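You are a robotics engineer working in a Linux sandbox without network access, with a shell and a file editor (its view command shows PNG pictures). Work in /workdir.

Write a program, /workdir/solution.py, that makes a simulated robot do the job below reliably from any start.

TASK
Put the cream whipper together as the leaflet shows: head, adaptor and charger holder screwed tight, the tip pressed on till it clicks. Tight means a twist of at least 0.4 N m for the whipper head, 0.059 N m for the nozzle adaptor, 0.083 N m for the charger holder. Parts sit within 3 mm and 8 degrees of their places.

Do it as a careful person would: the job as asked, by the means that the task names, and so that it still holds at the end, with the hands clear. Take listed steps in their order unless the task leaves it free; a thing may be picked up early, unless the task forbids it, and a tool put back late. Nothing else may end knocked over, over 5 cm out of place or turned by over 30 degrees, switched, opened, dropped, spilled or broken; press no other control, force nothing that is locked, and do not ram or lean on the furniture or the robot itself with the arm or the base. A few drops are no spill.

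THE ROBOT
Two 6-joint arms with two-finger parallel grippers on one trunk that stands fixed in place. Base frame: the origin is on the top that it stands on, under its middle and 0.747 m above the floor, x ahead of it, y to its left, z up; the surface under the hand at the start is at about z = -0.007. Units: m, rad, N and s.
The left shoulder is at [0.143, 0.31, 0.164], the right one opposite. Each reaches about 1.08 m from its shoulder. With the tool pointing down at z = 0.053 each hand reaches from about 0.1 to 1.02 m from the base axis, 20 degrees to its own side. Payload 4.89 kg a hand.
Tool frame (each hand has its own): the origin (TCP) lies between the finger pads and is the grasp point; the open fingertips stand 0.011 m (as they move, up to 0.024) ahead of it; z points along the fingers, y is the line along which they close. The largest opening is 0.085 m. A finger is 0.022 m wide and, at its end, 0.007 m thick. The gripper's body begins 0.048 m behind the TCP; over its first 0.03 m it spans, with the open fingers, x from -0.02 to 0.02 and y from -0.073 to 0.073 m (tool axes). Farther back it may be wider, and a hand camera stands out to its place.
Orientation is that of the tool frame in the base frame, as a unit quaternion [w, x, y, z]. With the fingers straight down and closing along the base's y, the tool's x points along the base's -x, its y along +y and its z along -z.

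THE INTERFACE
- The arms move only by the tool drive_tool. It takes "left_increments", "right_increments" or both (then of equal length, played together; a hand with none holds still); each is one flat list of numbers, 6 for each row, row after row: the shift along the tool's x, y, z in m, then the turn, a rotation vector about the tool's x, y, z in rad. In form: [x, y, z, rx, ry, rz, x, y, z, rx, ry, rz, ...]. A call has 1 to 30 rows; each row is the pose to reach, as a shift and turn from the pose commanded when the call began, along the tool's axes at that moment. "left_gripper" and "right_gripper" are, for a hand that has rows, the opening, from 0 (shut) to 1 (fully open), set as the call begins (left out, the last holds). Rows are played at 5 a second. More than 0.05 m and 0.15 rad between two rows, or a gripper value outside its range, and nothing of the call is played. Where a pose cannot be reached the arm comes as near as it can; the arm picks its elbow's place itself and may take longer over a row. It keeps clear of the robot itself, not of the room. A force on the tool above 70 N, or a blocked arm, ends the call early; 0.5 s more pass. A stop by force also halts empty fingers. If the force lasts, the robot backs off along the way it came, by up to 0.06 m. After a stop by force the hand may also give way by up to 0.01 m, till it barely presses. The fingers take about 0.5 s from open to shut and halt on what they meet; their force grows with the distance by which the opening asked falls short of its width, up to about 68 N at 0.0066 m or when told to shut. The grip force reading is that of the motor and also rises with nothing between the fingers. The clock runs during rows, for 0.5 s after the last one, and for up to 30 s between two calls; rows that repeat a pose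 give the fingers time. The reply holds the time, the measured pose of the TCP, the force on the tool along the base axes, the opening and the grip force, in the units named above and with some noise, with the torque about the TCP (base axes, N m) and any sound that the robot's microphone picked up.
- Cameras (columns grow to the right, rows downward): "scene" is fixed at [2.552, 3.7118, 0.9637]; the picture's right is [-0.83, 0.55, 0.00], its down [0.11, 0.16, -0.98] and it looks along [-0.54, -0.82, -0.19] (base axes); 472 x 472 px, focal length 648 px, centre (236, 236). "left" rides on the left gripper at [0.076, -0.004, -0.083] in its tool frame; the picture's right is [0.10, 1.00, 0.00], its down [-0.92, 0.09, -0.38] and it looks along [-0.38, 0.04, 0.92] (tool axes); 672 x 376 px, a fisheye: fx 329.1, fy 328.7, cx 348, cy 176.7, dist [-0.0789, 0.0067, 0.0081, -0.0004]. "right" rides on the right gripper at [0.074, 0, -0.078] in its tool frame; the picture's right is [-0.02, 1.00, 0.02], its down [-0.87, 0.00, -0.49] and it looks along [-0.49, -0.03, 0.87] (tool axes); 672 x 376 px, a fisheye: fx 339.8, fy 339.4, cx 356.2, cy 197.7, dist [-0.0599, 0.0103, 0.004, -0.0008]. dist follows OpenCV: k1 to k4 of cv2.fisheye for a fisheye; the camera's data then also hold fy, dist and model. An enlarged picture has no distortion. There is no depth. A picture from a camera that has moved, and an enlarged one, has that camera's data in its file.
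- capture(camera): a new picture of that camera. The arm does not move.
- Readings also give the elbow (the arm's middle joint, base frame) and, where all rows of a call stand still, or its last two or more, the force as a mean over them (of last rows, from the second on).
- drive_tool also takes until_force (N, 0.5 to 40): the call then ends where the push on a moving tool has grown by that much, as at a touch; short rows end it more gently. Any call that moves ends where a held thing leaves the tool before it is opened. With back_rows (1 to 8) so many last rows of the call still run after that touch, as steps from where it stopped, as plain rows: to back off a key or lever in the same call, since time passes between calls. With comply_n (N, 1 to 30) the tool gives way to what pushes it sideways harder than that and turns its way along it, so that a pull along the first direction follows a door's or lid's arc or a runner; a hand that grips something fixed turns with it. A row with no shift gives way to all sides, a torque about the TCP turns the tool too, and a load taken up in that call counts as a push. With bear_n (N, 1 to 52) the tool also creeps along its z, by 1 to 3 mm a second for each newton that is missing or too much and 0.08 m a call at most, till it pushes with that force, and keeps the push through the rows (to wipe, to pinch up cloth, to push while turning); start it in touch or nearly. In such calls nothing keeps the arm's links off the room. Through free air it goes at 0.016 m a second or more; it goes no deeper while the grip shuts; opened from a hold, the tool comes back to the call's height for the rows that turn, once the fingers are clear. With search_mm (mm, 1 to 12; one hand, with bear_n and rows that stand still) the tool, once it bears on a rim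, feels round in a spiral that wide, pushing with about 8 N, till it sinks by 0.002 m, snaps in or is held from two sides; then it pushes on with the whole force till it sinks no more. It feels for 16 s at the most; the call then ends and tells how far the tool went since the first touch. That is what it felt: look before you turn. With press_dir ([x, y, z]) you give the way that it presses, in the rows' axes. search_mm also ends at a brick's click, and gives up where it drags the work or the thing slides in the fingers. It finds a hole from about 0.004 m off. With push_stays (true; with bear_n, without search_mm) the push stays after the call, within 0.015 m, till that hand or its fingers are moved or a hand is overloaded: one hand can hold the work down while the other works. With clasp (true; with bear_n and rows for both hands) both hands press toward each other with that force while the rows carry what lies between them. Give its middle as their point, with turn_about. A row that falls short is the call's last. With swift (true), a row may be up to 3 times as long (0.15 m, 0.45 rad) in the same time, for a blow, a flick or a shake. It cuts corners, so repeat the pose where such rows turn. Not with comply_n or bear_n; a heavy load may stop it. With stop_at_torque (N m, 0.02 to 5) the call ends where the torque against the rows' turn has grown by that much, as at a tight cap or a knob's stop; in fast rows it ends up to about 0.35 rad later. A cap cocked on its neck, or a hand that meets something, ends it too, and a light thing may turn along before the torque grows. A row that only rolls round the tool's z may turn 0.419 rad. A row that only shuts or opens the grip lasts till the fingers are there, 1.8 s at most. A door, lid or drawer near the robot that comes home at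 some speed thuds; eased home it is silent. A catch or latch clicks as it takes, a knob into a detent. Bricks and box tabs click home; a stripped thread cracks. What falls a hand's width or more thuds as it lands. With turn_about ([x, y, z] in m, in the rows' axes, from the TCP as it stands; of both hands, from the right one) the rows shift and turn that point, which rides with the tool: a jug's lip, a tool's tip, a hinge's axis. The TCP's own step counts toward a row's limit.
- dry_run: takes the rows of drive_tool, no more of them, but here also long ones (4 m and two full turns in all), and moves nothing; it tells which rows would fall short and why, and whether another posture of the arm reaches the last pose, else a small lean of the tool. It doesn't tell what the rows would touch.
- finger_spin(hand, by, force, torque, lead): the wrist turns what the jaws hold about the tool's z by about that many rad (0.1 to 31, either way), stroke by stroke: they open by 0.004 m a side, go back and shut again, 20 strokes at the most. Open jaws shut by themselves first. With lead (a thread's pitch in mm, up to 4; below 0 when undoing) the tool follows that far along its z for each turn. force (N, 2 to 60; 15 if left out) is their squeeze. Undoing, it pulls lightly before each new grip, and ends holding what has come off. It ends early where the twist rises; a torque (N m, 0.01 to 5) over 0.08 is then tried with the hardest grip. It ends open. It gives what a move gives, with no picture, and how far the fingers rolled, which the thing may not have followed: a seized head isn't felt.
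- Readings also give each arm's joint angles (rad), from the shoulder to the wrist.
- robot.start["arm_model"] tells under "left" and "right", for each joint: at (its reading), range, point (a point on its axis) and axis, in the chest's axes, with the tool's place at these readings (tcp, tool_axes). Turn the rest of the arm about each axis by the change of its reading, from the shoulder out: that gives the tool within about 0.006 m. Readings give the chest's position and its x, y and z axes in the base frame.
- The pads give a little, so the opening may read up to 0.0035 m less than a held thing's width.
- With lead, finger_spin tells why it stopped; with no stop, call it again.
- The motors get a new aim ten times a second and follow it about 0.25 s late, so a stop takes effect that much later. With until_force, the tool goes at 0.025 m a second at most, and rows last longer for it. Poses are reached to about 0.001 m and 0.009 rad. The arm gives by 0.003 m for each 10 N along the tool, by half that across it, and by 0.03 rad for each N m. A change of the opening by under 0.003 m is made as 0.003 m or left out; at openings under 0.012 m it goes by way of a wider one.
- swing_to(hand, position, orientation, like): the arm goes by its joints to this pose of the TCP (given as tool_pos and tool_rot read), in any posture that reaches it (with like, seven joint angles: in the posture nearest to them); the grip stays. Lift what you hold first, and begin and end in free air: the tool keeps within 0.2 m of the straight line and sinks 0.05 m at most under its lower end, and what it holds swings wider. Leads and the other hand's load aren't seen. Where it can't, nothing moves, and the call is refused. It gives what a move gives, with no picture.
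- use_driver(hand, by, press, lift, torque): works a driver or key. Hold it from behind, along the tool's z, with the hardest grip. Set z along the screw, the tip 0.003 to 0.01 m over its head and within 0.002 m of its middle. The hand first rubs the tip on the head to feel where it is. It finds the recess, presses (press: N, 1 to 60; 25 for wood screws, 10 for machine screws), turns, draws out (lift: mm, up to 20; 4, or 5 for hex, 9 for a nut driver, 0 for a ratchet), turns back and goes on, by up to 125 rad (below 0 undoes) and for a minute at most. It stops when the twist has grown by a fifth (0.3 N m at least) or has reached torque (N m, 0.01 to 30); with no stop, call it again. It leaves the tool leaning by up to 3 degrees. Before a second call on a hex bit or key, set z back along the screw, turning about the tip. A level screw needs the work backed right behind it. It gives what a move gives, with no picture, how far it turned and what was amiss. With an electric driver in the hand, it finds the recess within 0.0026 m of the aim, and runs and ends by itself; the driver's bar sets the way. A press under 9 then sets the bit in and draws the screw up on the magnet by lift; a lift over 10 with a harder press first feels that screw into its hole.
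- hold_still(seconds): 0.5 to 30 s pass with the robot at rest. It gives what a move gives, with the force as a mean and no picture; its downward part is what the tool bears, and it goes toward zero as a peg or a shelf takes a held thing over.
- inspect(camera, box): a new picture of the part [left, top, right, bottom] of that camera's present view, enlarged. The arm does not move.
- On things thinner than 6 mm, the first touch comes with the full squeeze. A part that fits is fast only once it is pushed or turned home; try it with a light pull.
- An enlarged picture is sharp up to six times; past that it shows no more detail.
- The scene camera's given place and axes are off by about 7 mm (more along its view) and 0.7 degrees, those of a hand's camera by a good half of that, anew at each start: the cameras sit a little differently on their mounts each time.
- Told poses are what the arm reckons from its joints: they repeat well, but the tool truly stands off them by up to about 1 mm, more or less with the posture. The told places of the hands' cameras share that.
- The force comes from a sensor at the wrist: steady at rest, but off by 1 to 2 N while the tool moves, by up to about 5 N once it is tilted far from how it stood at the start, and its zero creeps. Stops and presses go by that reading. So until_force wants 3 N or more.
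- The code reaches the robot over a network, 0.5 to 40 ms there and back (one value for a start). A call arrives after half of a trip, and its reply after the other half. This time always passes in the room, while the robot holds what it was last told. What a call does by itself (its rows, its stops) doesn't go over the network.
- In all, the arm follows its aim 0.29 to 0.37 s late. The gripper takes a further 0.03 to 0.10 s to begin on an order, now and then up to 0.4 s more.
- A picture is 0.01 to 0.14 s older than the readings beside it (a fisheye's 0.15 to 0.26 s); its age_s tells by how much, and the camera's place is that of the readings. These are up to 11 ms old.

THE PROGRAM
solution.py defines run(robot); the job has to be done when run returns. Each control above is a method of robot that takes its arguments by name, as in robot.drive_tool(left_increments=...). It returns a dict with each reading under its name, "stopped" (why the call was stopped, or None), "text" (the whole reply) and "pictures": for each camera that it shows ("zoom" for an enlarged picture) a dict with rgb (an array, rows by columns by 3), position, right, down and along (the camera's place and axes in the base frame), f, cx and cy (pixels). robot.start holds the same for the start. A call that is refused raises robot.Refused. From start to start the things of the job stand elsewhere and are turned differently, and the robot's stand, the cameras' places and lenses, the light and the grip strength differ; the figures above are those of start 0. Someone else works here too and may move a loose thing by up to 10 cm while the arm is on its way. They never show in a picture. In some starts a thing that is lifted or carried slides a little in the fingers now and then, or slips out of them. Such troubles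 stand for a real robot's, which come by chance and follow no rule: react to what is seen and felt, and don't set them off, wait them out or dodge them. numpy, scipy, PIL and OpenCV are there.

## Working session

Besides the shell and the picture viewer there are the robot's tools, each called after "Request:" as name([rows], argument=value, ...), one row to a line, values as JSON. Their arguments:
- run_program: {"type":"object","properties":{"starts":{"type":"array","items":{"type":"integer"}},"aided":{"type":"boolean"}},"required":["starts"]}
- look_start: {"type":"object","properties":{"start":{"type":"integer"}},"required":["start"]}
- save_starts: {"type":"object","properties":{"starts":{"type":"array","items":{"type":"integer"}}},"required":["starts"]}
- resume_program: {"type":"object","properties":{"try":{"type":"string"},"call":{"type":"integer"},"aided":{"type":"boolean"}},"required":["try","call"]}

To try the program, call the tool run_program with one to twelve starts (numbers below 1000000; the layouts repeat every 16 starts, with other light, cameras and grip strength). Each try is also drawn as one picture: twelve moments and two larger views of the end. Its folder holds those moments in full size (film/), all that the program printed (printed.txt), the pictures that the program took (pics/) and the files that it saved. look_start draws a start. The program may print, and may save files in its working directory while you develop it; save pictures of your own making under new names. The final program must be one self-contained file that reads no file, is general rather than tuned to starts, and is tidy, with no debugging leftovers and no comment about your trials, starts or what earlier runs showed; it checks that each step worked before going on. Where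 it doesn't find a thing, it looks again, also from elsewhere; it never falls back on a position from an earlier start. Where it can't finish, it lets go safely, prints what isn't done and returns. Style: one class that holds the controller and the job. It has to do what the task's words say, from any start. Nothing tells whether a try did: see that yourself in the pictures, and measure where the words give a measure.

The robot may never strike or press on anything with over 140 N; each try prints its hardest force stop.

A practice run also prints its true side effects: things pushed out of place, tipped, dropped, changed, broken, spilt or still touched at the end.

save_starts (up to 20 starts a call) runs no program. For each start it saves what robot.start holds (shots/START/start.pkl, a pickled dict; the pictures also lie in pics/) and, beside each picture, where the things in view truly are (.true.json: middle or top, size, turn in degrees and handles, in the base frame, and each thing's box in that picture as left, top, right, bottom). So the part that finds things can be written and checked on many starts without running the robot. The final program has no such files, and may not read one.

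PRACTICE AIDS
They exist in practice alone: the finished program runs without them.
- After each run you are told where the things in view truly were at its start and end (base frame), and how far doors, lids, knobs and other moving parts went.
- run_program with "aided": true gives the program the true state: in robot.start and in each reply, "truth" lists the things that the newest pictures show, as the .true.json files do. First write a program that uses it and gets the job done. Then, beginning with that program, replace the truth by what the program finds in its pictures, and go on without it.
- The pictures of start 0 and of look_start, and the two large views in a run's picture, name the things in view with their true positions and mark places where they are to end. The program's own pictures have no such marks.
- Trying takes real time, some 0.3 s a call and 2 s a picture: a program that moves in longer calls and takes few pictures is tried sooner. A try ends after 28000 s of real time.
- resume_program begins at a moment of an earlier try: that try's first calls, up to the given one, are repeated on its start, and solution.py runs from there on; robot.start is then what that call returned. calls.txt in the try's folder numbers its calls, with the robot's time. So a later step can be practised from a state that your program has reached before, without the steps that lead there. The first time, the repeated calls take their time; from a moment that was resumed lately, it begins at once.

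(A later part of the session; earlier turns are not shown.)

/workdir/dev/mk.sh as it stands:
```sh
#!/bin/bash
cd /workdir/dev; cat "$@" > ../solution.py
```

```bash
cd /workdir && cat dev/f.sh && dev/f.sh; wc -l src/*.py
```

```text
#!/bin/bash
cd /workdir/dev; ./mk.sh ../src/[0-5]*.py full.py "$@"; python3 -m py_compile ../solution.py; python3 -m pyflakes ../solution.py 2>/dev/null
   147 src/00_head.py
   431 src/10_robot.py
   272 src/20_vision.py
   339 src/30_find.py
   228 src/40_handle.py
   339 src/45_act.py
   150 src/50_job.py
  1906 total
```

```bash
cd /workdir && cat src/00_head.py src/10_robot.py
```

```text
"""Puts a cream whipper together with two arms: one steadies the bottle, the other fits the parts."""
import itertools
from types import SimpleNamespace

import cv2
import numpy as np
from scipy import ndimage
from scipy.sparse.csgraph import dijkstra
from scipy.spatial.transform import Rotation

MM = 0.001
UP = np.array([0.0, 0.0, 1.0])
HANDS = ("left", "right")
OTHER = {"left": "right", "right": "left"}

# The right arm; the left one is its mirror image.
MIRROR = {"left": np.array([1.0, -1.0, 1.0]), "right": np.ones(3)}
SHOULDER = np.array([0.06, -0.42, 0.164])
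UPPER_ARM, FOREARM, WRIST_SIDE, WRIST_LINK, HAND_LENGTH = 0.425, 0.392, 0.134, 0.1, 0.2423
JOINT_LOW = np.array([-1.6, -1.5, 0.25, -1.05, 0.3, -2.98])
JOINT_HIGH = np.array([2.3, 1.85, 2.78, 4.65, 2.84, 2.98])
JOINT_WEIGHT = np.array([1, 1, 1, 0.5, 0.5, 0.3])
OPEN = 0.085
JAW_PLAY = 0.012
TIP_GIVE = 0.7 * MM
STAND_OFF = 0.055
RIM_HEIGHT = 0.1
HOLD_HEIGHT, HOLD_SHORT = 0.072, 0.012
LOOKOUT = np.array([0.24, -0.15, 0.38])
PICTURE = np.array([672, 376])
ATTEMPTS = 16
STROKES = 500

# The cells of the maps that are made of the table.
CELL = 0.004
MAP = np.dstack(np.meshgrid(np.arange(-0.5, 0.9, CELL), np.arange(-0.84, 0.84, CELL), [0.0], indexing="ij"))

# Half sections of the round things, upright as they go on the whipper: (radius, height) in mm.
# All sizes share one scale, which is measured.
PROFILES = {
    "bottle": [(0, 0), (28.5, 0), (28.5, 95), (27.6, 101), (22, 107.5), (22, 122), (19.2, 122), (19.2, 20), (0, 20)],
    "gasket": [(14.03, 0), (17.6, 0), (18.3, 6.5), (22, 6.5), (22, 9.4), (14.03, 9.4)],
    "head": [(23, 0), (27.1, 0), (27.1, 23.5), (24.9, 26.5), (0, 26.5), (0, 18), (23, 18)],
    "piston": [(0, 0), (2.9, 0), (3.65, 0.9), (3.65, 10), (5.72, 10), (5.72, 20.7), (4.9, 21.7), (1.85, 21.7),
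               (1.85, 19), (0, 19)],
    "adaptor": [(6.9, 0), (8.7, 0), (9.5, 0.9), (9.5, 28.1), (8.7, 29), (4.05, 29), (4.05, 37.2), (3.3, 38), (2, 38),
                (2, 26), (6.9, 26)],
    "charger": [(0, 0), (3.3, 0), (3.95, 0.7), (3.95, 11.3), (6.7, 15), (8.45, 20), (8.45, 51.5), (7.3, 56.2),
                (4, 59.9), (0, 61)],
    "holder": [(9.6, 0), (12.35, 0), (12.35, 64), (11.3, 69.3), (7, 72), (0, 72), (0, 66), (9.6, 62)],
    "tip": [(5.2, 0), (7.55, 0), (7.55, 13.3), (6.8, 17), (8, 24.7), (7.65, 31), (5.2, 39.6), (3.6, 39.6), (4.2, 1.2)],
    "valve port": [(0, 26), (6.2, 26), (6.2, 37), (5.67, 39.65), (4.8, 39.65), (4.1, 38), (4.1, 28), (0, 28)],
    "gas port": [(0, 26), (9, 26), (9, 35), (8.3, 37.8), (5.9, 37.8), (4.4, 35.8), (4.4, 27), (0, 27)],
    "lever": [(0, 0), (3.8, 0), (3.8, 15.5), (0, 15.5)],
}
PARTS = ("bottle", "gasket", "head", "piston", "adaptor", "charger", "holder", "tip")
PORTS = {"valve port": -16.05, "gas port": 15.05}
LEVER = np.array([(0, 13, 28.5), (0, 28, 29.5), (0, 40.5, 21), (0, 47.3, 5.3)])

# How much of a part's outline must be found for it to count as seen.
LEAST_FIT = {"bottle": 0.2, "gasket": 0.3, "head": 0.2, "piston": 0.17, "adaptor": 0.17, "charger": 0.17,
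             "holder": 0.17, "tip": 0.17}

# Heights on a part in mm: the lowest that the fingertips may come, and the band that the pads can hold.
GRIPS = {"bottle": (77, 70, 96), "gasket": (4.3, 3, 9.4), "head": (6, 0, 23.5), "piston": (13, 10, 20.7),
         "adaptor": (13, 1, 28), "charger": (34, 20, 51.5), "holder": (44, 30, 64), "tip": (17, 20, 33)}

# What a part goes on, and in mm from that: its axis' offset, and the heights of its foot where it
# can first touch, where it rests by itself, and where it is home.
SEATS = {"gasket": ("bottle", 0, 122, 120, 115.5), "head": ("bottle", 0, 125, 119, 110.4),
         "piston": ("head", -16.05, 39.7, 29.6, 29.6), "adaptor": ("head", -16.05, 51.3, 32.5, 26),
         "charger": ("head", 15.05, 37.8, 25.6, 25.6), "holder": ("head", 15.05, 86.6, 34, 26.2),
         "tip": ("head", -16.05, 64, 60, 55)}

# The twist in N m from which a part counts as tight.
TWISTS = {"head": 0.4, "adaptor": 0.059, "holder": 0.083}

# The forces in N with which the other parts are pushed home, one after the other.
PUSHES = {"gasket": (32, 50), "piston": (32, 50), "charger": (10,), "tip": (32, 50, 52)}

# How far from upright, in degrees, a part may be put down on the table, the best first.
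TILTS = {"bottle": (0, 90), "gasket": (0, 30, 60, 75, 85), "head": (0, 20, 40, 90), "piston": (90, 0),
         "adaptor": (0, 90), "charger": (90, 0), "holder": (0, 90), "tip": (0, 90)}


def unit(v):
    return np.asarray(v, float) / np.linalg.norm(v, axis=-1, keepdims=True)


def heading(angle):
    return np.stack([np.cos(angle), np.sin(angle), np.zeros_like(angle, dtype=float)], -1)


def pose(position, z=UP, x=(1.0, 0.0, 0.0)):
    """Frames at a position with the given z axis and an x axis as near to x as can be."""
    position, z, x = np.broadcast_arrays(np.asarray(position, float), unit(z), np.asarray(x, float))
    y = unit(np.cross(z, x))
    frames = np.zeros(z.shape[:-1] + (4, 4))
    frames[..., :3, :] = np.stack([np.cross(y, z), y, z, position], -1)
    frames[..., 3, 3] = 1
    return frames


def motion(shift=(0, 0, 0), turn=(0, 0, 0)):
    frame = np.eye(4)
    frame[:3, :3] = Rotation.from_rotvec(turn).as_matrix()
    frame[:3, 3] = shift
    return frame


def step_between(a, b):
    """The shift and turn that lead from frame a to frame b, along the axes of a."""
    change = np.linalg.inv(a) @ b
    return np.concatenate([change[..., :3, 3], Rotation.from_matrix(change[..., :3, :3]).as_rotvec()], -1)


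def shifted(frame, shift):
    frame = frame.copy()
    frame[..., :3, 3] += shift
    return frame


def placed(frame, points):
    return np.asarray(points, float) @ frame[:3, :3].T + frame[:3, 3]


def seen_from(frame, points):
    return (np.asarray(points, float) - frame[:3, 3]) @ frame[:3, :3]


def grid(*axes):
    return np.stack(np.meshgrid(*axes, indexing="ij"), -1).reshape(-1, len(axes)).astype(float)


def plan_distance(points, a, b):
    """Seen from above, how far points are from each of the lines from a to b."""
    offsets, spans = (points - a[:, None])[..., :2], (b - a)[:, None, :2]
    part = np.clip(np.sum(offsets * spans, 2) / (np.sum(spans * spans, 2) + 1e-12), 0, 1)
    return np.linalg.norm(offsets - part[..., None] * spans, axis=2)


def beads(a, b, radius):
    """Balls (x, y, z, radius) that fill a rod from a to b."""
    count = int(np.linalg.norm(np.subtract(b, a)) / radius * 1.5) + 2
    return np.column_stack([np.linspace(a, b, count), np.full(count, radius)])


class WhipperAssembler:
    """The controller and the job."""

    def __init__(self, robot):
        self.robot = robot
        self.reading = dict(robot.start)
        self.held = {hand: None for hand in HANDS}
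        self.worker = self.helper = self.hold = self.site = None
        self.parts, self.last_seen = {}, {}
        self.fitted = {"bottle": np.eye(4)}
        self.random = np.random.default_rng(0)
        self.variety = 0.0
        self.clicked = False
        self.scale = 1.05
        self.table = -0.005
        self.edge_distance = np.zeros(MAP.shape[:2])
        self.walls = []
        self.leaflet = np.zeros((0, 4))
        self.clutter = np.zeros((0, 4))
        self.lens, self.told_mount, self.mount, self.table_tone = {}, {}, {}, {}
        self.sections = {name: self.section(profile) for name, profile in PROFILES.items()}
        for hand in HANDS:
            picture = robot.start["pictures"].get(hand) or self.call("capture", camera=hand)["pictures"][hand]
            self.lens[hand] = {key: picture[key] for key in ("f", "fy", "cx", "cy", "dist") if key in picture}
            camera = pose(picture["position"], picture["along"], picture["right"])
            self.told_mount[hand] = self.mount[hand] = np.linalg.inv(self.tool(hand)) @ camera

    # ------------------------------------------------------------------ readings and plain moves

    def call(self, control, **arguments):
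        reply = getattr(self.robot, control)(**arguments)
        self.reading.update(reply)
        self.clicked |= "snap" in reply["text"] or "click" in reply["text"]
        return reply

    def tool(self, hand):
        turn = Rotation.from_quat(np.roll(self.reading[hand + "_tool_rot"], -1))
        return motion(self.reading[hand + "_tool_pos"], turn.as_rotvec())

    def joints(self, hand):
        return np.delete(self.reading[hand + "_joint angles"], 2)

    def width(self, hand):
        return self.reading[hand + "_grip_width"]

    def twist(self, hand):
        return self.reading[hand + "_ft_torque"][2]

    @staticmethod
    def roll_left(hand, q):
        """How far a wrist can still turn clockwise."""
        return JOINT_HIGH[5] - q[..., 5] * MIRROR[hand][1]

    def drive(self, hand, rows, opening=None, **options):
        options[hand + "_increments"] = np.round(rows, 6).ravel().tolist()
        if opening is not None:
            options[hand + "_gripper"] = float(np.clip(opening / OPEN, 0, 1))
        return self.call("drive_tool", **options)

    def set_jaws(self, hand, opening):
        self.drive(hand, np.zeros((1, 6)), opening)

    def rest(self):
        self.call("hold_still", seconds=0.5)

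    def slide(self, hand, goal, speed=0.1, **options):
        """Moves the tool along a straight line."""
        step = step_between(self.tool(hand), goal)
        count = max(np.linalg.norm(step[:3]) * 5 / speed, np.linalg.norm(step[3:]) / 0.13)
        count = int(np.clip(np.ceil(count), 1, 30))
        return self.drive(hand, np.outer(np.arange(1, count + 1) / count, step), **options)

    def lower(self, hand, distance, speed=0.1, **options):
        return self.slide(hand, shifted(self.tool(hand), -UP * distance), speed, **options)

    def withdraw(self, hand, shift):
        """Moves an empty hand away and tells whether it got there; a call ends where the fingers part from a thing."""
        goal = shifted(self.tool(hand), shift)
        if self.slide(hand, goal)["stopped"]:
            self.slide(hand, goal)
        return np.linalg.norm((goal - self.tool(hand))[:3, 3]) < 5 * MM

    def touch(self, hand, distance, speed=0.012):
        """Lowers the tool until it meets something; tells whether it did."""
        return bool(self.lower(hand, distance, speed, until_force=4)["stopped"])

    def press(self, hand, force, rows=8, **options):
        """Bears straight down."""
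        way = (-UP @ self.tool(hand)[:3, :3]).tolist()
        return self.drive(hand, np.zeros((rows, 6)), bear_n=force, press_dir=way, **options)

    def align(self, hand, goal, tolerance=0.35 * MM):
        """Moves along a straight line and takes out what the arm leaves over sideways."""
        if self.slide(hand, goal)["stopped"] or np.linalg.norm((goal - self.tool(hand))[:3, 3]) > 3 * MM:
            raise RuntimeError(f"the {hand} hand did not get there")
        for _ in range(6):
            tool = self.tool(hand)
            miss = (goal - tool)[:3, 3] * [1, 1, 0]
            if np.linalg.norm(miss) < tolerance:
                break
            self.drive(hand, [np.r_[0.7 * miss @ tool[:3, :3], 0, 0, 0]] * 2)
            tolerance += 0.04 * MM

    def turn(self, hand, centre, angle, sink=0.0, **options):
        """Turns the tool clockwise about the vertical through a point."""
        tool = self.tool(hand)
        down, count = -UP @ tool[:3, :3], int(np.ceil(abs(angle) / 0.1))
        rows = np.outer(np.arange(1, count + 1) / count, np.r_[down * sink, down * angle])
        return self.drive(hand, rows, turn_about=seen_from(tool, centre).tolist(), **options)

    def roll(self, hand, angle, opening=None):
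        """Turns the wrist clockwise."""
        count = int(np.ceil(abs(angle) / 0.4))
        return self.drive(hand, np.outer(np.arange(1, count + 1) / count, (0, 0, 0, 0, 0, angle)), opening)

    def follow(self, hand, route):
        """Plays a finely sampled route of joint angles as rows."""
        frames = self.skeleton(hand, route)[0]
        steps = step_between(frames[:-1], frames[1:])
        effort = np.max([np.linalg.norm(steps[:, :3], axis=1) / 0.04, np.linalg.norm(steps[:, 3:], axis=1) / 0.11,
                         np.abs(np.diff(route, axis=0)).max(1) / 0.15], axis=0)
        effort = np.concatenate([[0], np.cumsum(effort + 1e-9)])
        marks = np.linspace(0, effort[-1], int(np.ceil(effort[-1])) + 1)[1:]
        route = np.column_stack([np.interp(marks, effort, q) for q in route.T])
        route[:, 4] = np.copysign(np.maximum(np.abs(route[:, 4]), 0.025), route[:, 4])
        frames = self.skeleton(hand, route)[0]
        for first in range(0, len(frames), 18):
            chunk = frames[first:first + 18]
            reply = self.drive(hand, step_between(self.tool(hand), chunk))
            if reply["stopped"] or np.linalg.norm(self.tool(hand)[:3, 3] - chunk[-1, :3, 3]) > 0.008:
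                raise RuntimeError(f"the {hand} arm did not get through")
        if np.abs(self.joints(hand) - route[-1]).max() > 0.2:
            raise RuntimeError(f"the {hand} arm took another posture")

    # ------------------------------------------------------------------ the arms' geometry

    @staticmethod
    def skeleton(hand, q):
        """Tool frames and links (start, end, radius) for rows of joint angles."""
        q = np.atleast_2d(q)
        ahead, side = heading(q[:, 0]), heading(q[:, 0] + np.pi / 2)

        def leaning(angle):
            return np.sin(angle)[:, None] * ahead + np.cos(angle)[:, None] * UP

        pitch = q[:, 1] + q[:, 2] - q[:, 3]
        shoulder = np.tile(SHOULDER, (len(q), 1))
        elbow = shoulder + UPPER_ARM * leaning(q[:, 1])
        wrist = elbow + FOREARM * leaning(q[:, 1] + q[:, 2])
        link = leaning(pitch + np.pi / 2)
        knuckle = wrist + WRIST_SIDE * side
        centre = knuckle + WRIST_LINK * link
        z = np.sin(q[:, 4:5]) * leaning(pitch + np.pi) + np.cos(q[:, 4:5]) * side
        x = -link * np.cos(q[:, 5:]) - np.cross(z, link) * np.sin(q[:, 5:])
        links = [(shoulder - 0.13 * UP, shoulder, 0.1),
                 (shoulder + 0.04 * side, shoulder + 0.15 * side, 0.088),
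                 (shoulder + 0.15 * side, elbow + 0.15 * side, 0.076),
                 (elbow + 0.02 * side, elbow + 0.16 * side, 0.095),
                 (elbow + 0.007 * side, wrist + 0.007 * side, 0.058),
                 (wrist - 0.005 * side, wrist + 0.08 * side, 0.064),
                 (knuckle - 0.022 * link, centre, 0.042),
                 (centre - 0.022 * z, centre + 0.12 * z, 0.042)]
        mirror = MIRROR[hand]
        frames = pose((centre + HAND_LENGTH * z) * mirror, z * mirror, x * mirror)
        return frames, [(a * mirror, b * mirror, radius) for a, b, radius in links]

    @staticmethod
    def solve(hand, frames, flip=1):
        """Joint angles for tool frames, with the wrist flipped if flip is -1; NaN where they are hard to reach."""
        frames = np.reshape(frames, (-1, 4, 4))
        x, z, position = (frames[:, :3, column] * MIRROR[hand] for column in (0, 2, 3))
        centre = position - HAND_LENGTH * z - SHOULDER
        radius = np.hypot(centre[:, 0], centre[:, 1])
        with np.errstate(invalid="ignore"):
            base = np.arctan2(centre[:, 1], centre[:, 0]) - np.arcsin(WRIST_SIDE / radius)
            ahead, side = heading(base), heading(base + np.pi / 2)
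            pitch = np.arctan2(-flip * np.sum(z * ahead, 1), -flip * z[:, 2])
            link = np.cos(pitch)[:, None] * ahead - np.sin(pitch)[:, None] * UP
            wrist = centre - WRIST_LINK * link
            out, up = np.sum(wrist * ahead, 1), wrist[:, 2]
            elbow = np.arccos((out ** 2 + up ** 2 - UPPER_ARM ** 2 - FOREARM ** 2) / (2 * UPPER_ARM * FOREARM))
            lift = np.arctan2(out, up) - np.arctan2(FOREARM * np.sin(elbow), UPPER_ARM + FOREARM * np.cos(elbow))
            roll = np.arctan2(-np.sum(x * np.cross(z, link), 1), -np.sum(x * link, 1))
            q = np.column_stack([base, lift, elbow, lift + elbow - pitch, np.arccos(np.sum(z * side, 1)), roll])
            q[~(np.all((q >= JOINT_LOW) & (q <= JOINT_HIGH), 1) & (radius > 0.17))] = np.nan
        q[:, 4] *= flip
        return q

    @staticmethod
    def fingertip(opening):
        """How far the fingertips stand ahead of the tool's origin."""
        return np.sqrt(0.0572 ** 2 - (opening / 2 - 0.0055) ** 2) - 0.0323

    def hand_boxes(self, hand, opening, closed=None):
        """The hand as boxes (low corner, high corner), with the fingers anywhere from opening to closed."""
        closed = opening if closed is None else closed
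        inner, outer = closed / 2, opening / 2
        near, far = self.fingertip(opening), self.fingertip(closed)
        finger = np.array([[(-0.011, inner, near - 0.038), (0.011, outer + 0.0075, far)],
                           [(-0.008, inner, near - 0.038), (0.008, outer + 0.014, far - 0.004)],
                           [(-0.0135, inner, near - 0.055), (0.0135, outer + 0.031, far - 0.041)],
                           [(-0.0195, inner + 0.003, near - 0.065), (0.0195, outer + 0.016, far - 0.038)]])
        twin = np.sort(finger * [1, -1, 1], axis=1)
        camera = placed(self.mount[hand], (0, 0, -0.016))
        body = [[(-0.02, -0.074, -0.1), (0.02, 0.074, -0.048)],
                [(-0.038, -0.044, -0.13), (0.038, 0.044, -0.1)],
                [(-0.056, -0.018, -0.124), (-0.03, 0.018, -0.085)],
                [camera - 0.018, camera + 0.018]]
        return np.concatenate([finger, twin, body])

    def arm_balls(self, hand, q=None, opening=None):
        frames, links = self.skeleton(hand, self.joints(hand) if q is None else q)
        balls = [beads(a[0], b[0], radius + 0.008) for a, b, radius in links]
        for low, high in self.hand_boxes(hand, self.width(hand) if opening is None else opening):
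            radius = min(0.012, np.min(high - low) / 2)
            axes = [np.linspace(a + radius, b - radius, int((b - a) / 0.02) + 1) for a, b in zip(low, high)]
            points = placed(frames[0], grid(*axes))
            balls.append(np.column_stack([points, np.full(len(points), radius + 0.004)]))
        return np.vstack(balls)

    def profile(self, name):
        return np.array(PROFILES[name]) * MM * self.scale

    def radius(self, name):
        return self.profile(name)[:, 0].max()

    def length(self, name):
        return self.profile(name)[:, 1].max()

    def middle(self, name, frame):
        return placed(frame, UP * self.length(name) / 2)

    def part_balls(self, name, frame):
        radius, length = self.radius(name), self.length(name)
        if radius < 0.018:
            balls = beads(UP * radius * 0.5, UP * (length - radius * 0.6), radius * 1.05)
        else:
            small = min(length / 2, 0.01)
            heights = np.linspace(small, length - small, int(length / 0.012) + 1)
            radii = np.where(heights > 0.108 * self.scale, self.radius("gasket"), radius) - small
            ring = heading(np.arange(14) * np.pi / 7)
            balls = np.array([(*(r * way + h * UP), small * 1.1) for r, h in zip(radii, heights) for way in ring])
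        if name == "head":
            extras = [beads(a, b, 5) for a, b in zip(LEVER, LEVER[1:])] + [[(x, 0, 32, 10)] for x in PORTS.values()]
            balls = np.vstack([balls, np.vstack(extras) * MM * self.scale])
        return np.column_stack([placed(frame, balls[:, :3]), balls[:, 3]])

    @staticmethod
    def mast():
        return np.vstack([beads((0, 0, 0), (0, 0, 0.03), 0.057), beads((0, 0, 0.08), (-0.09, 0, 0.1), 0.048),
                          beads((-0.04, 0, 0.1), (-0.13, 0, 0.85), 0.042)])

    def surroundings(self, without=()):
        """Balls that fill all that stands on the table, but for the arms and the named parts."""
        carried = [grip.name for grip in self.held.values() if grip and grip.carried]
        balls = [self.leaflet, self.clutter, self.mast()]
        balls += [self.part_balls(name, frame) for name, frame in self.parts.items()
                  if name not in without and name not in carried]
        return np.vstack(balls)

    def obstacles(self, hand, without=()):
        return np.vstack([self.surroundings(without), self.arm_balls(OTHER[hand])])

    def floor(self, points):
        """The height of the table, or of an arm's foot plate, under points."""
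        on_plate = (np.abs(points[..., 0] - SHOULDER[0]) < 0.093) & (np.abs(np.abs(points[..., 1]) + SHOULDER[1]) < 0.093)
        return self.table + 0.012 * on_plate

    def clearance(self, hand, q, balls, opening=None, closed=None, load=None, table_slack=0.0):
        """The room that is left round an arm for each row of joint angles, up to 0.05 m; below 0 it touches."""
        q = np.atleast_2d(q)
        result = np.full(len(q), -1.0)
        valid = ~np.isnan(q[:, 0])
        if not valid.any():
            return result
        frames, links = self.skeleton(hand, q[valid])
        boxes = self.hand_boxes(hand, self.width(hand) if opening is None else opening, closed)
        centres, radii = balls[:, :3], balls[:, 3]
        squares = np.sum(centres ** 2, 1)

        def to_base(points):
            return np.einsum("nij,kj->nki", frames[:, :3, :3], points) + frames[:, None, :3, 3]

        def squared_distance(a):
            return np.maximum(squares - 2 * a @ centres.T + np.sum(a * a, 1)[:, None], 0)

        corners = np.vstack([grid(*box.T) for box in boxes])
        slack, corners = table_slack * (corners[:, 2] > 0), to_base(corners)
        gaps = [np.full(len(frames), 0.05), (corners[..., 2] - self.floor(corners) + slack).min(1)]
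        gaps += [distance - (corners @ normal).max(1) for normal, distance in self.walls]
        for a, b, radius in links[1:]:
            span = np.linalg.norm(b[0] - a[0])
            along = (b - a) @ centres.T / span - np.sum(a * (b - a), 1)[:, None] / span
            nearest = np.clip(along, 0, span)
            distance = np.sqrt(np.maximum(squared_distance(a) - nearest * (2 * along - nearest), 0))
            gaps.append((distance - radii).min(1) - radius - 0.006)
            gaps.append(np.minimum(a[:, 2], b[:, 2]) - radius - self.table - 0.015)
            gaps += [d - np.maximum(a @ normal, b @ normal) - min(radius, 0.062) for normal, d in self.walls]
        outer = np.concatenate([corners] + [np.stack([a, (a + b) / 2, b], 1) for a, b, _ in links[5:]], 1)
        padding = np.r_[np.full(corners.shape[1], 0.004), np.full(9, 0.045)]
        for index, (a, b, radius) in enumerate(links[:5]):
            count = corners.shape[1] if index == 4 else len(padding)
            offset, span = outer[:, :count] - a[:, None], (b - a)[:, None]
            part = np.clip(np.sum(offset * span, 2) / np.sum(span * span, 2), 0, 1)
            gaps.append((np.linalg.norm(offset - part[..., None] * span, axis=2) - padding[:count]).min(1) - radius)
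        gap = np.min(gaps, 0)
        rows, near = np.nonzero(squared_distance(to_base([(0.02, 0, -0.06)])[:, 0]) < (radii + 0.15) ** 2)
        local = np.einsum("nji,nj->ni", frames[rows, :3, :3], centres[near] - frames[rows, :3, 3])
        for low, high in boxes:
            np.minimum.at(gap, rows, np.linalg.norm(local - np.clip(local, low, high), axis=1) - radii[near])
        if load is not None:
            for point, radius in zip(to_base(load[:, :3]).transpose(1, 0, 2), load[:, 3]):
                gap = np.minimum(gap, (np.sqrt(squared_distance(point)) - radii).min(1) - radius)
                gap = np.minimum(gap, point[:, 2] - radius - self.floor(point) + table_slack)
        result[valid] = gap
        return result

    def load(self, hand):
        grip = self.held[hand]
        return self.part_balls(grip.name, grip.frame) if grip else None

    # ------------------------------------------------------------------ routes

    @staticmethod
    def joint_line(a, b):
        return np.linspace(a, b, int(np.max(np.abs(b - a) * JOINT_WEIGHT) / 0.025) + 2)

    def straight_line(self, hand, q, shift):
        steps = np.linspace(0, 1, int(np.linalg.norm(shift) / 0.012) + 2)[1:, None] * shift
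        frames = shifted(np.tile(self.skeleton(hand, q)[0], (len(steps), 1, 1)), steps)
        return np.vstack([q, self.solve(hand, frames, np.sign(q[4]))])

    @staticmethod
    def trackable(q):
        """Whether the arm keeps to a route of joint angles when it is given the tool's poses."""
        lift, elbow, wrist, bend = q.T[1:5]
        out = UPPER_ARM * np.sin(lift) + FOREARM * np.sin(lift + elbow) + WRIST_LINK * np.cos(lift + elbow - wrist)
        change = np.abs(q[-1] - q[0])
        return out.min() >= min(0.09, out[0]) and (np.abs(bend).min() > 0.15 or change[4] > 0.4 * change.max())

    def waypoints(self, a, b, count):
        """Postures scattered round the way from a to b, some near it and some far off."""
        spread = np.linspace(0.3, 2, count)[:, None] * [0.5, 0.4, 0.5, 0.3, 0.4, 0.6]
        offsets = self.random.normal(size=(count, 6)) * spread
        offsets[:, 3] += offsets[:, 1] + offsets[:, 2]
        q = a + (b - a) * np.clip(self.random.uniform(-0.3, 1.3, (count, 6)), 0, 1) + offsets
        unflipped = np.where(np.arange(6) == 4, np.abs(q), q)
        return q[np.all((unflipped > JOINT_LOW) & (unflipped < JOINT_HIGH), 1)]

    def shortest_way(self, starts, goals, between, passable):
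        """The indices of a start and a goal, and the shortest passable route from one to the other; or None."""
        nodes = np.vstack([starts, goals, between])
        costs = np.linalg.norm((nodes[:, None] - nodes) * JOINT_WEIGHT, axis=2) + 0.2
        first, ends = np.arange(len(starts)), np.arange(len(goals)) + len(starts)
        costs[first] += costs[0, first, None]
        costs[:, ends] += costs[ends[0], ends]
        for _ in range(600):
            totals, previous, _ = dijkstra(costs, indices=first, min_only=True, return_predecessors=True)
            path = [ends[np.argmin(totals[ends])]]
            if np.isinf(totals[path[0]]):
                break
            while previous[path[0]] >= 0:
                path.insert(0, previous[path[0]])
            lines = {(a, b): self.joint_line(nodes[a], nodes[b]) for a, b in zip(path, path[1:])}
            blocked = [edge for edge, line in lines.items() if not passable(line)]
            if not blocked:
                return path[0], path[-1] - len(starts), np.vstack(list(lines.values()))
            costs[tuple(np.transpose(blocked))] = np.inf
        return None

    def plan(self, hand, start, goal, balls, low=False):
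        """A free route between two postures: up, across and down; None if there is none."""
        load = self.load(hand)
        heights = self.skeleton(hand, [start, goal])[0][:, 2, 3]
        room = self.clearance(hand, [start, goal], balls, load=load)
        if room[1] < 0:
            return None

        def legs(end):
            lowest = heights.min() if low else max(heights.min(), self.table + 0.17)
            found = {}
            for rise in lowest - heights[end] + np.array([0, 0.05, 0.1, 0.16, 0.24, 0.34]):
                line = self.straight_line(hand, (start, goal)[end], UP * max(rise, 0))
                free = self.clearance(hand, line, balls, load=load) >= min(room[end], wanted / 2) - MM
                count = max(np.argmin(np.append(free, False)), 1)
                found.setdefault(count, line[:count])
            return list(found.values())

        def passable(line):
            if not self.trackable(line) or self.clearance(hand, line[::5], balls, load=load).min() < min(room[0], 0) - MM:
                return False
            gap = self.clearance(hand, line, balls, load=load)
            ramp = np.arange(len(gap)) * 0.0005 - 0.002
            return np.all(gap >= np.minimum(wanted, np.minimum(gap[0] + ramp, gap[-1] + ramp[::-1])))

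        stages = [(0.04, 30)] * (self.variety > 0) + [(0.02, 0)] + [(0.008, 0)] * low + [(0.02, 150), (0.008, 300)]
        for wanted, count in stages:
            ups, downs = legs(0), legs(1)
            between = self.waypoints(ups[-1][-1], downs[-1][-1], count)
            between = between[self.clearance(hand, between, balls, load=load) > wanted]
            way = self.shortest_way([up[-1] for up in ups], [down[-1] for down in downs], between, passable)
            if way:
                return np.vstack([ups[way[0]], way[2], downs[way[1]][::-1]])
        return None

    def travel(self, hand, goal, low=False):
        """Takes the arm to a tool frame or to joint angles; False if no free route leads there."""
        goal = self.solve(hand, goal)[0] if np.ndim(goal) == 2 else goal
        route = None if np.isnan(goal[0]) else self.plan(hand, self.joints(hand), goal, self.obstacles(hand), low)
        if route is not None:
            self.follow(hand, route)
        return route is not None

    def go(self, hand, goal, low=False):
        if not self.travel(hand, goal, low):
            raise RuntimeError(f"the {hand} arm found no free way")

    def parking(self, hand):
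        """A posture with the arm drawn up and aside."""
        postures = np.array([(base, -0.2, 0.95, 0.75, np.pi / 2, 0.0) for base in (-0.3, 0.0, 0.3, 0.6)])
        return postures[np.argmax(np.minimum(self.clearance(hand, postures, self.surroundings(), OPEN), 0.03))]

    def park(self, hand):
        posture = self.parking(hand)
        if not self.held[hand] and np.abs(self.joints(hand) - posture).max() > 0.03:
            self.travel(hand, posture)

    def standing_by(self, hand):
        """Balls that fill an arm as it stands while the other one works."""
        return self.arm_balls(hand, None if self.held[hand] else self.parking(hand))
```

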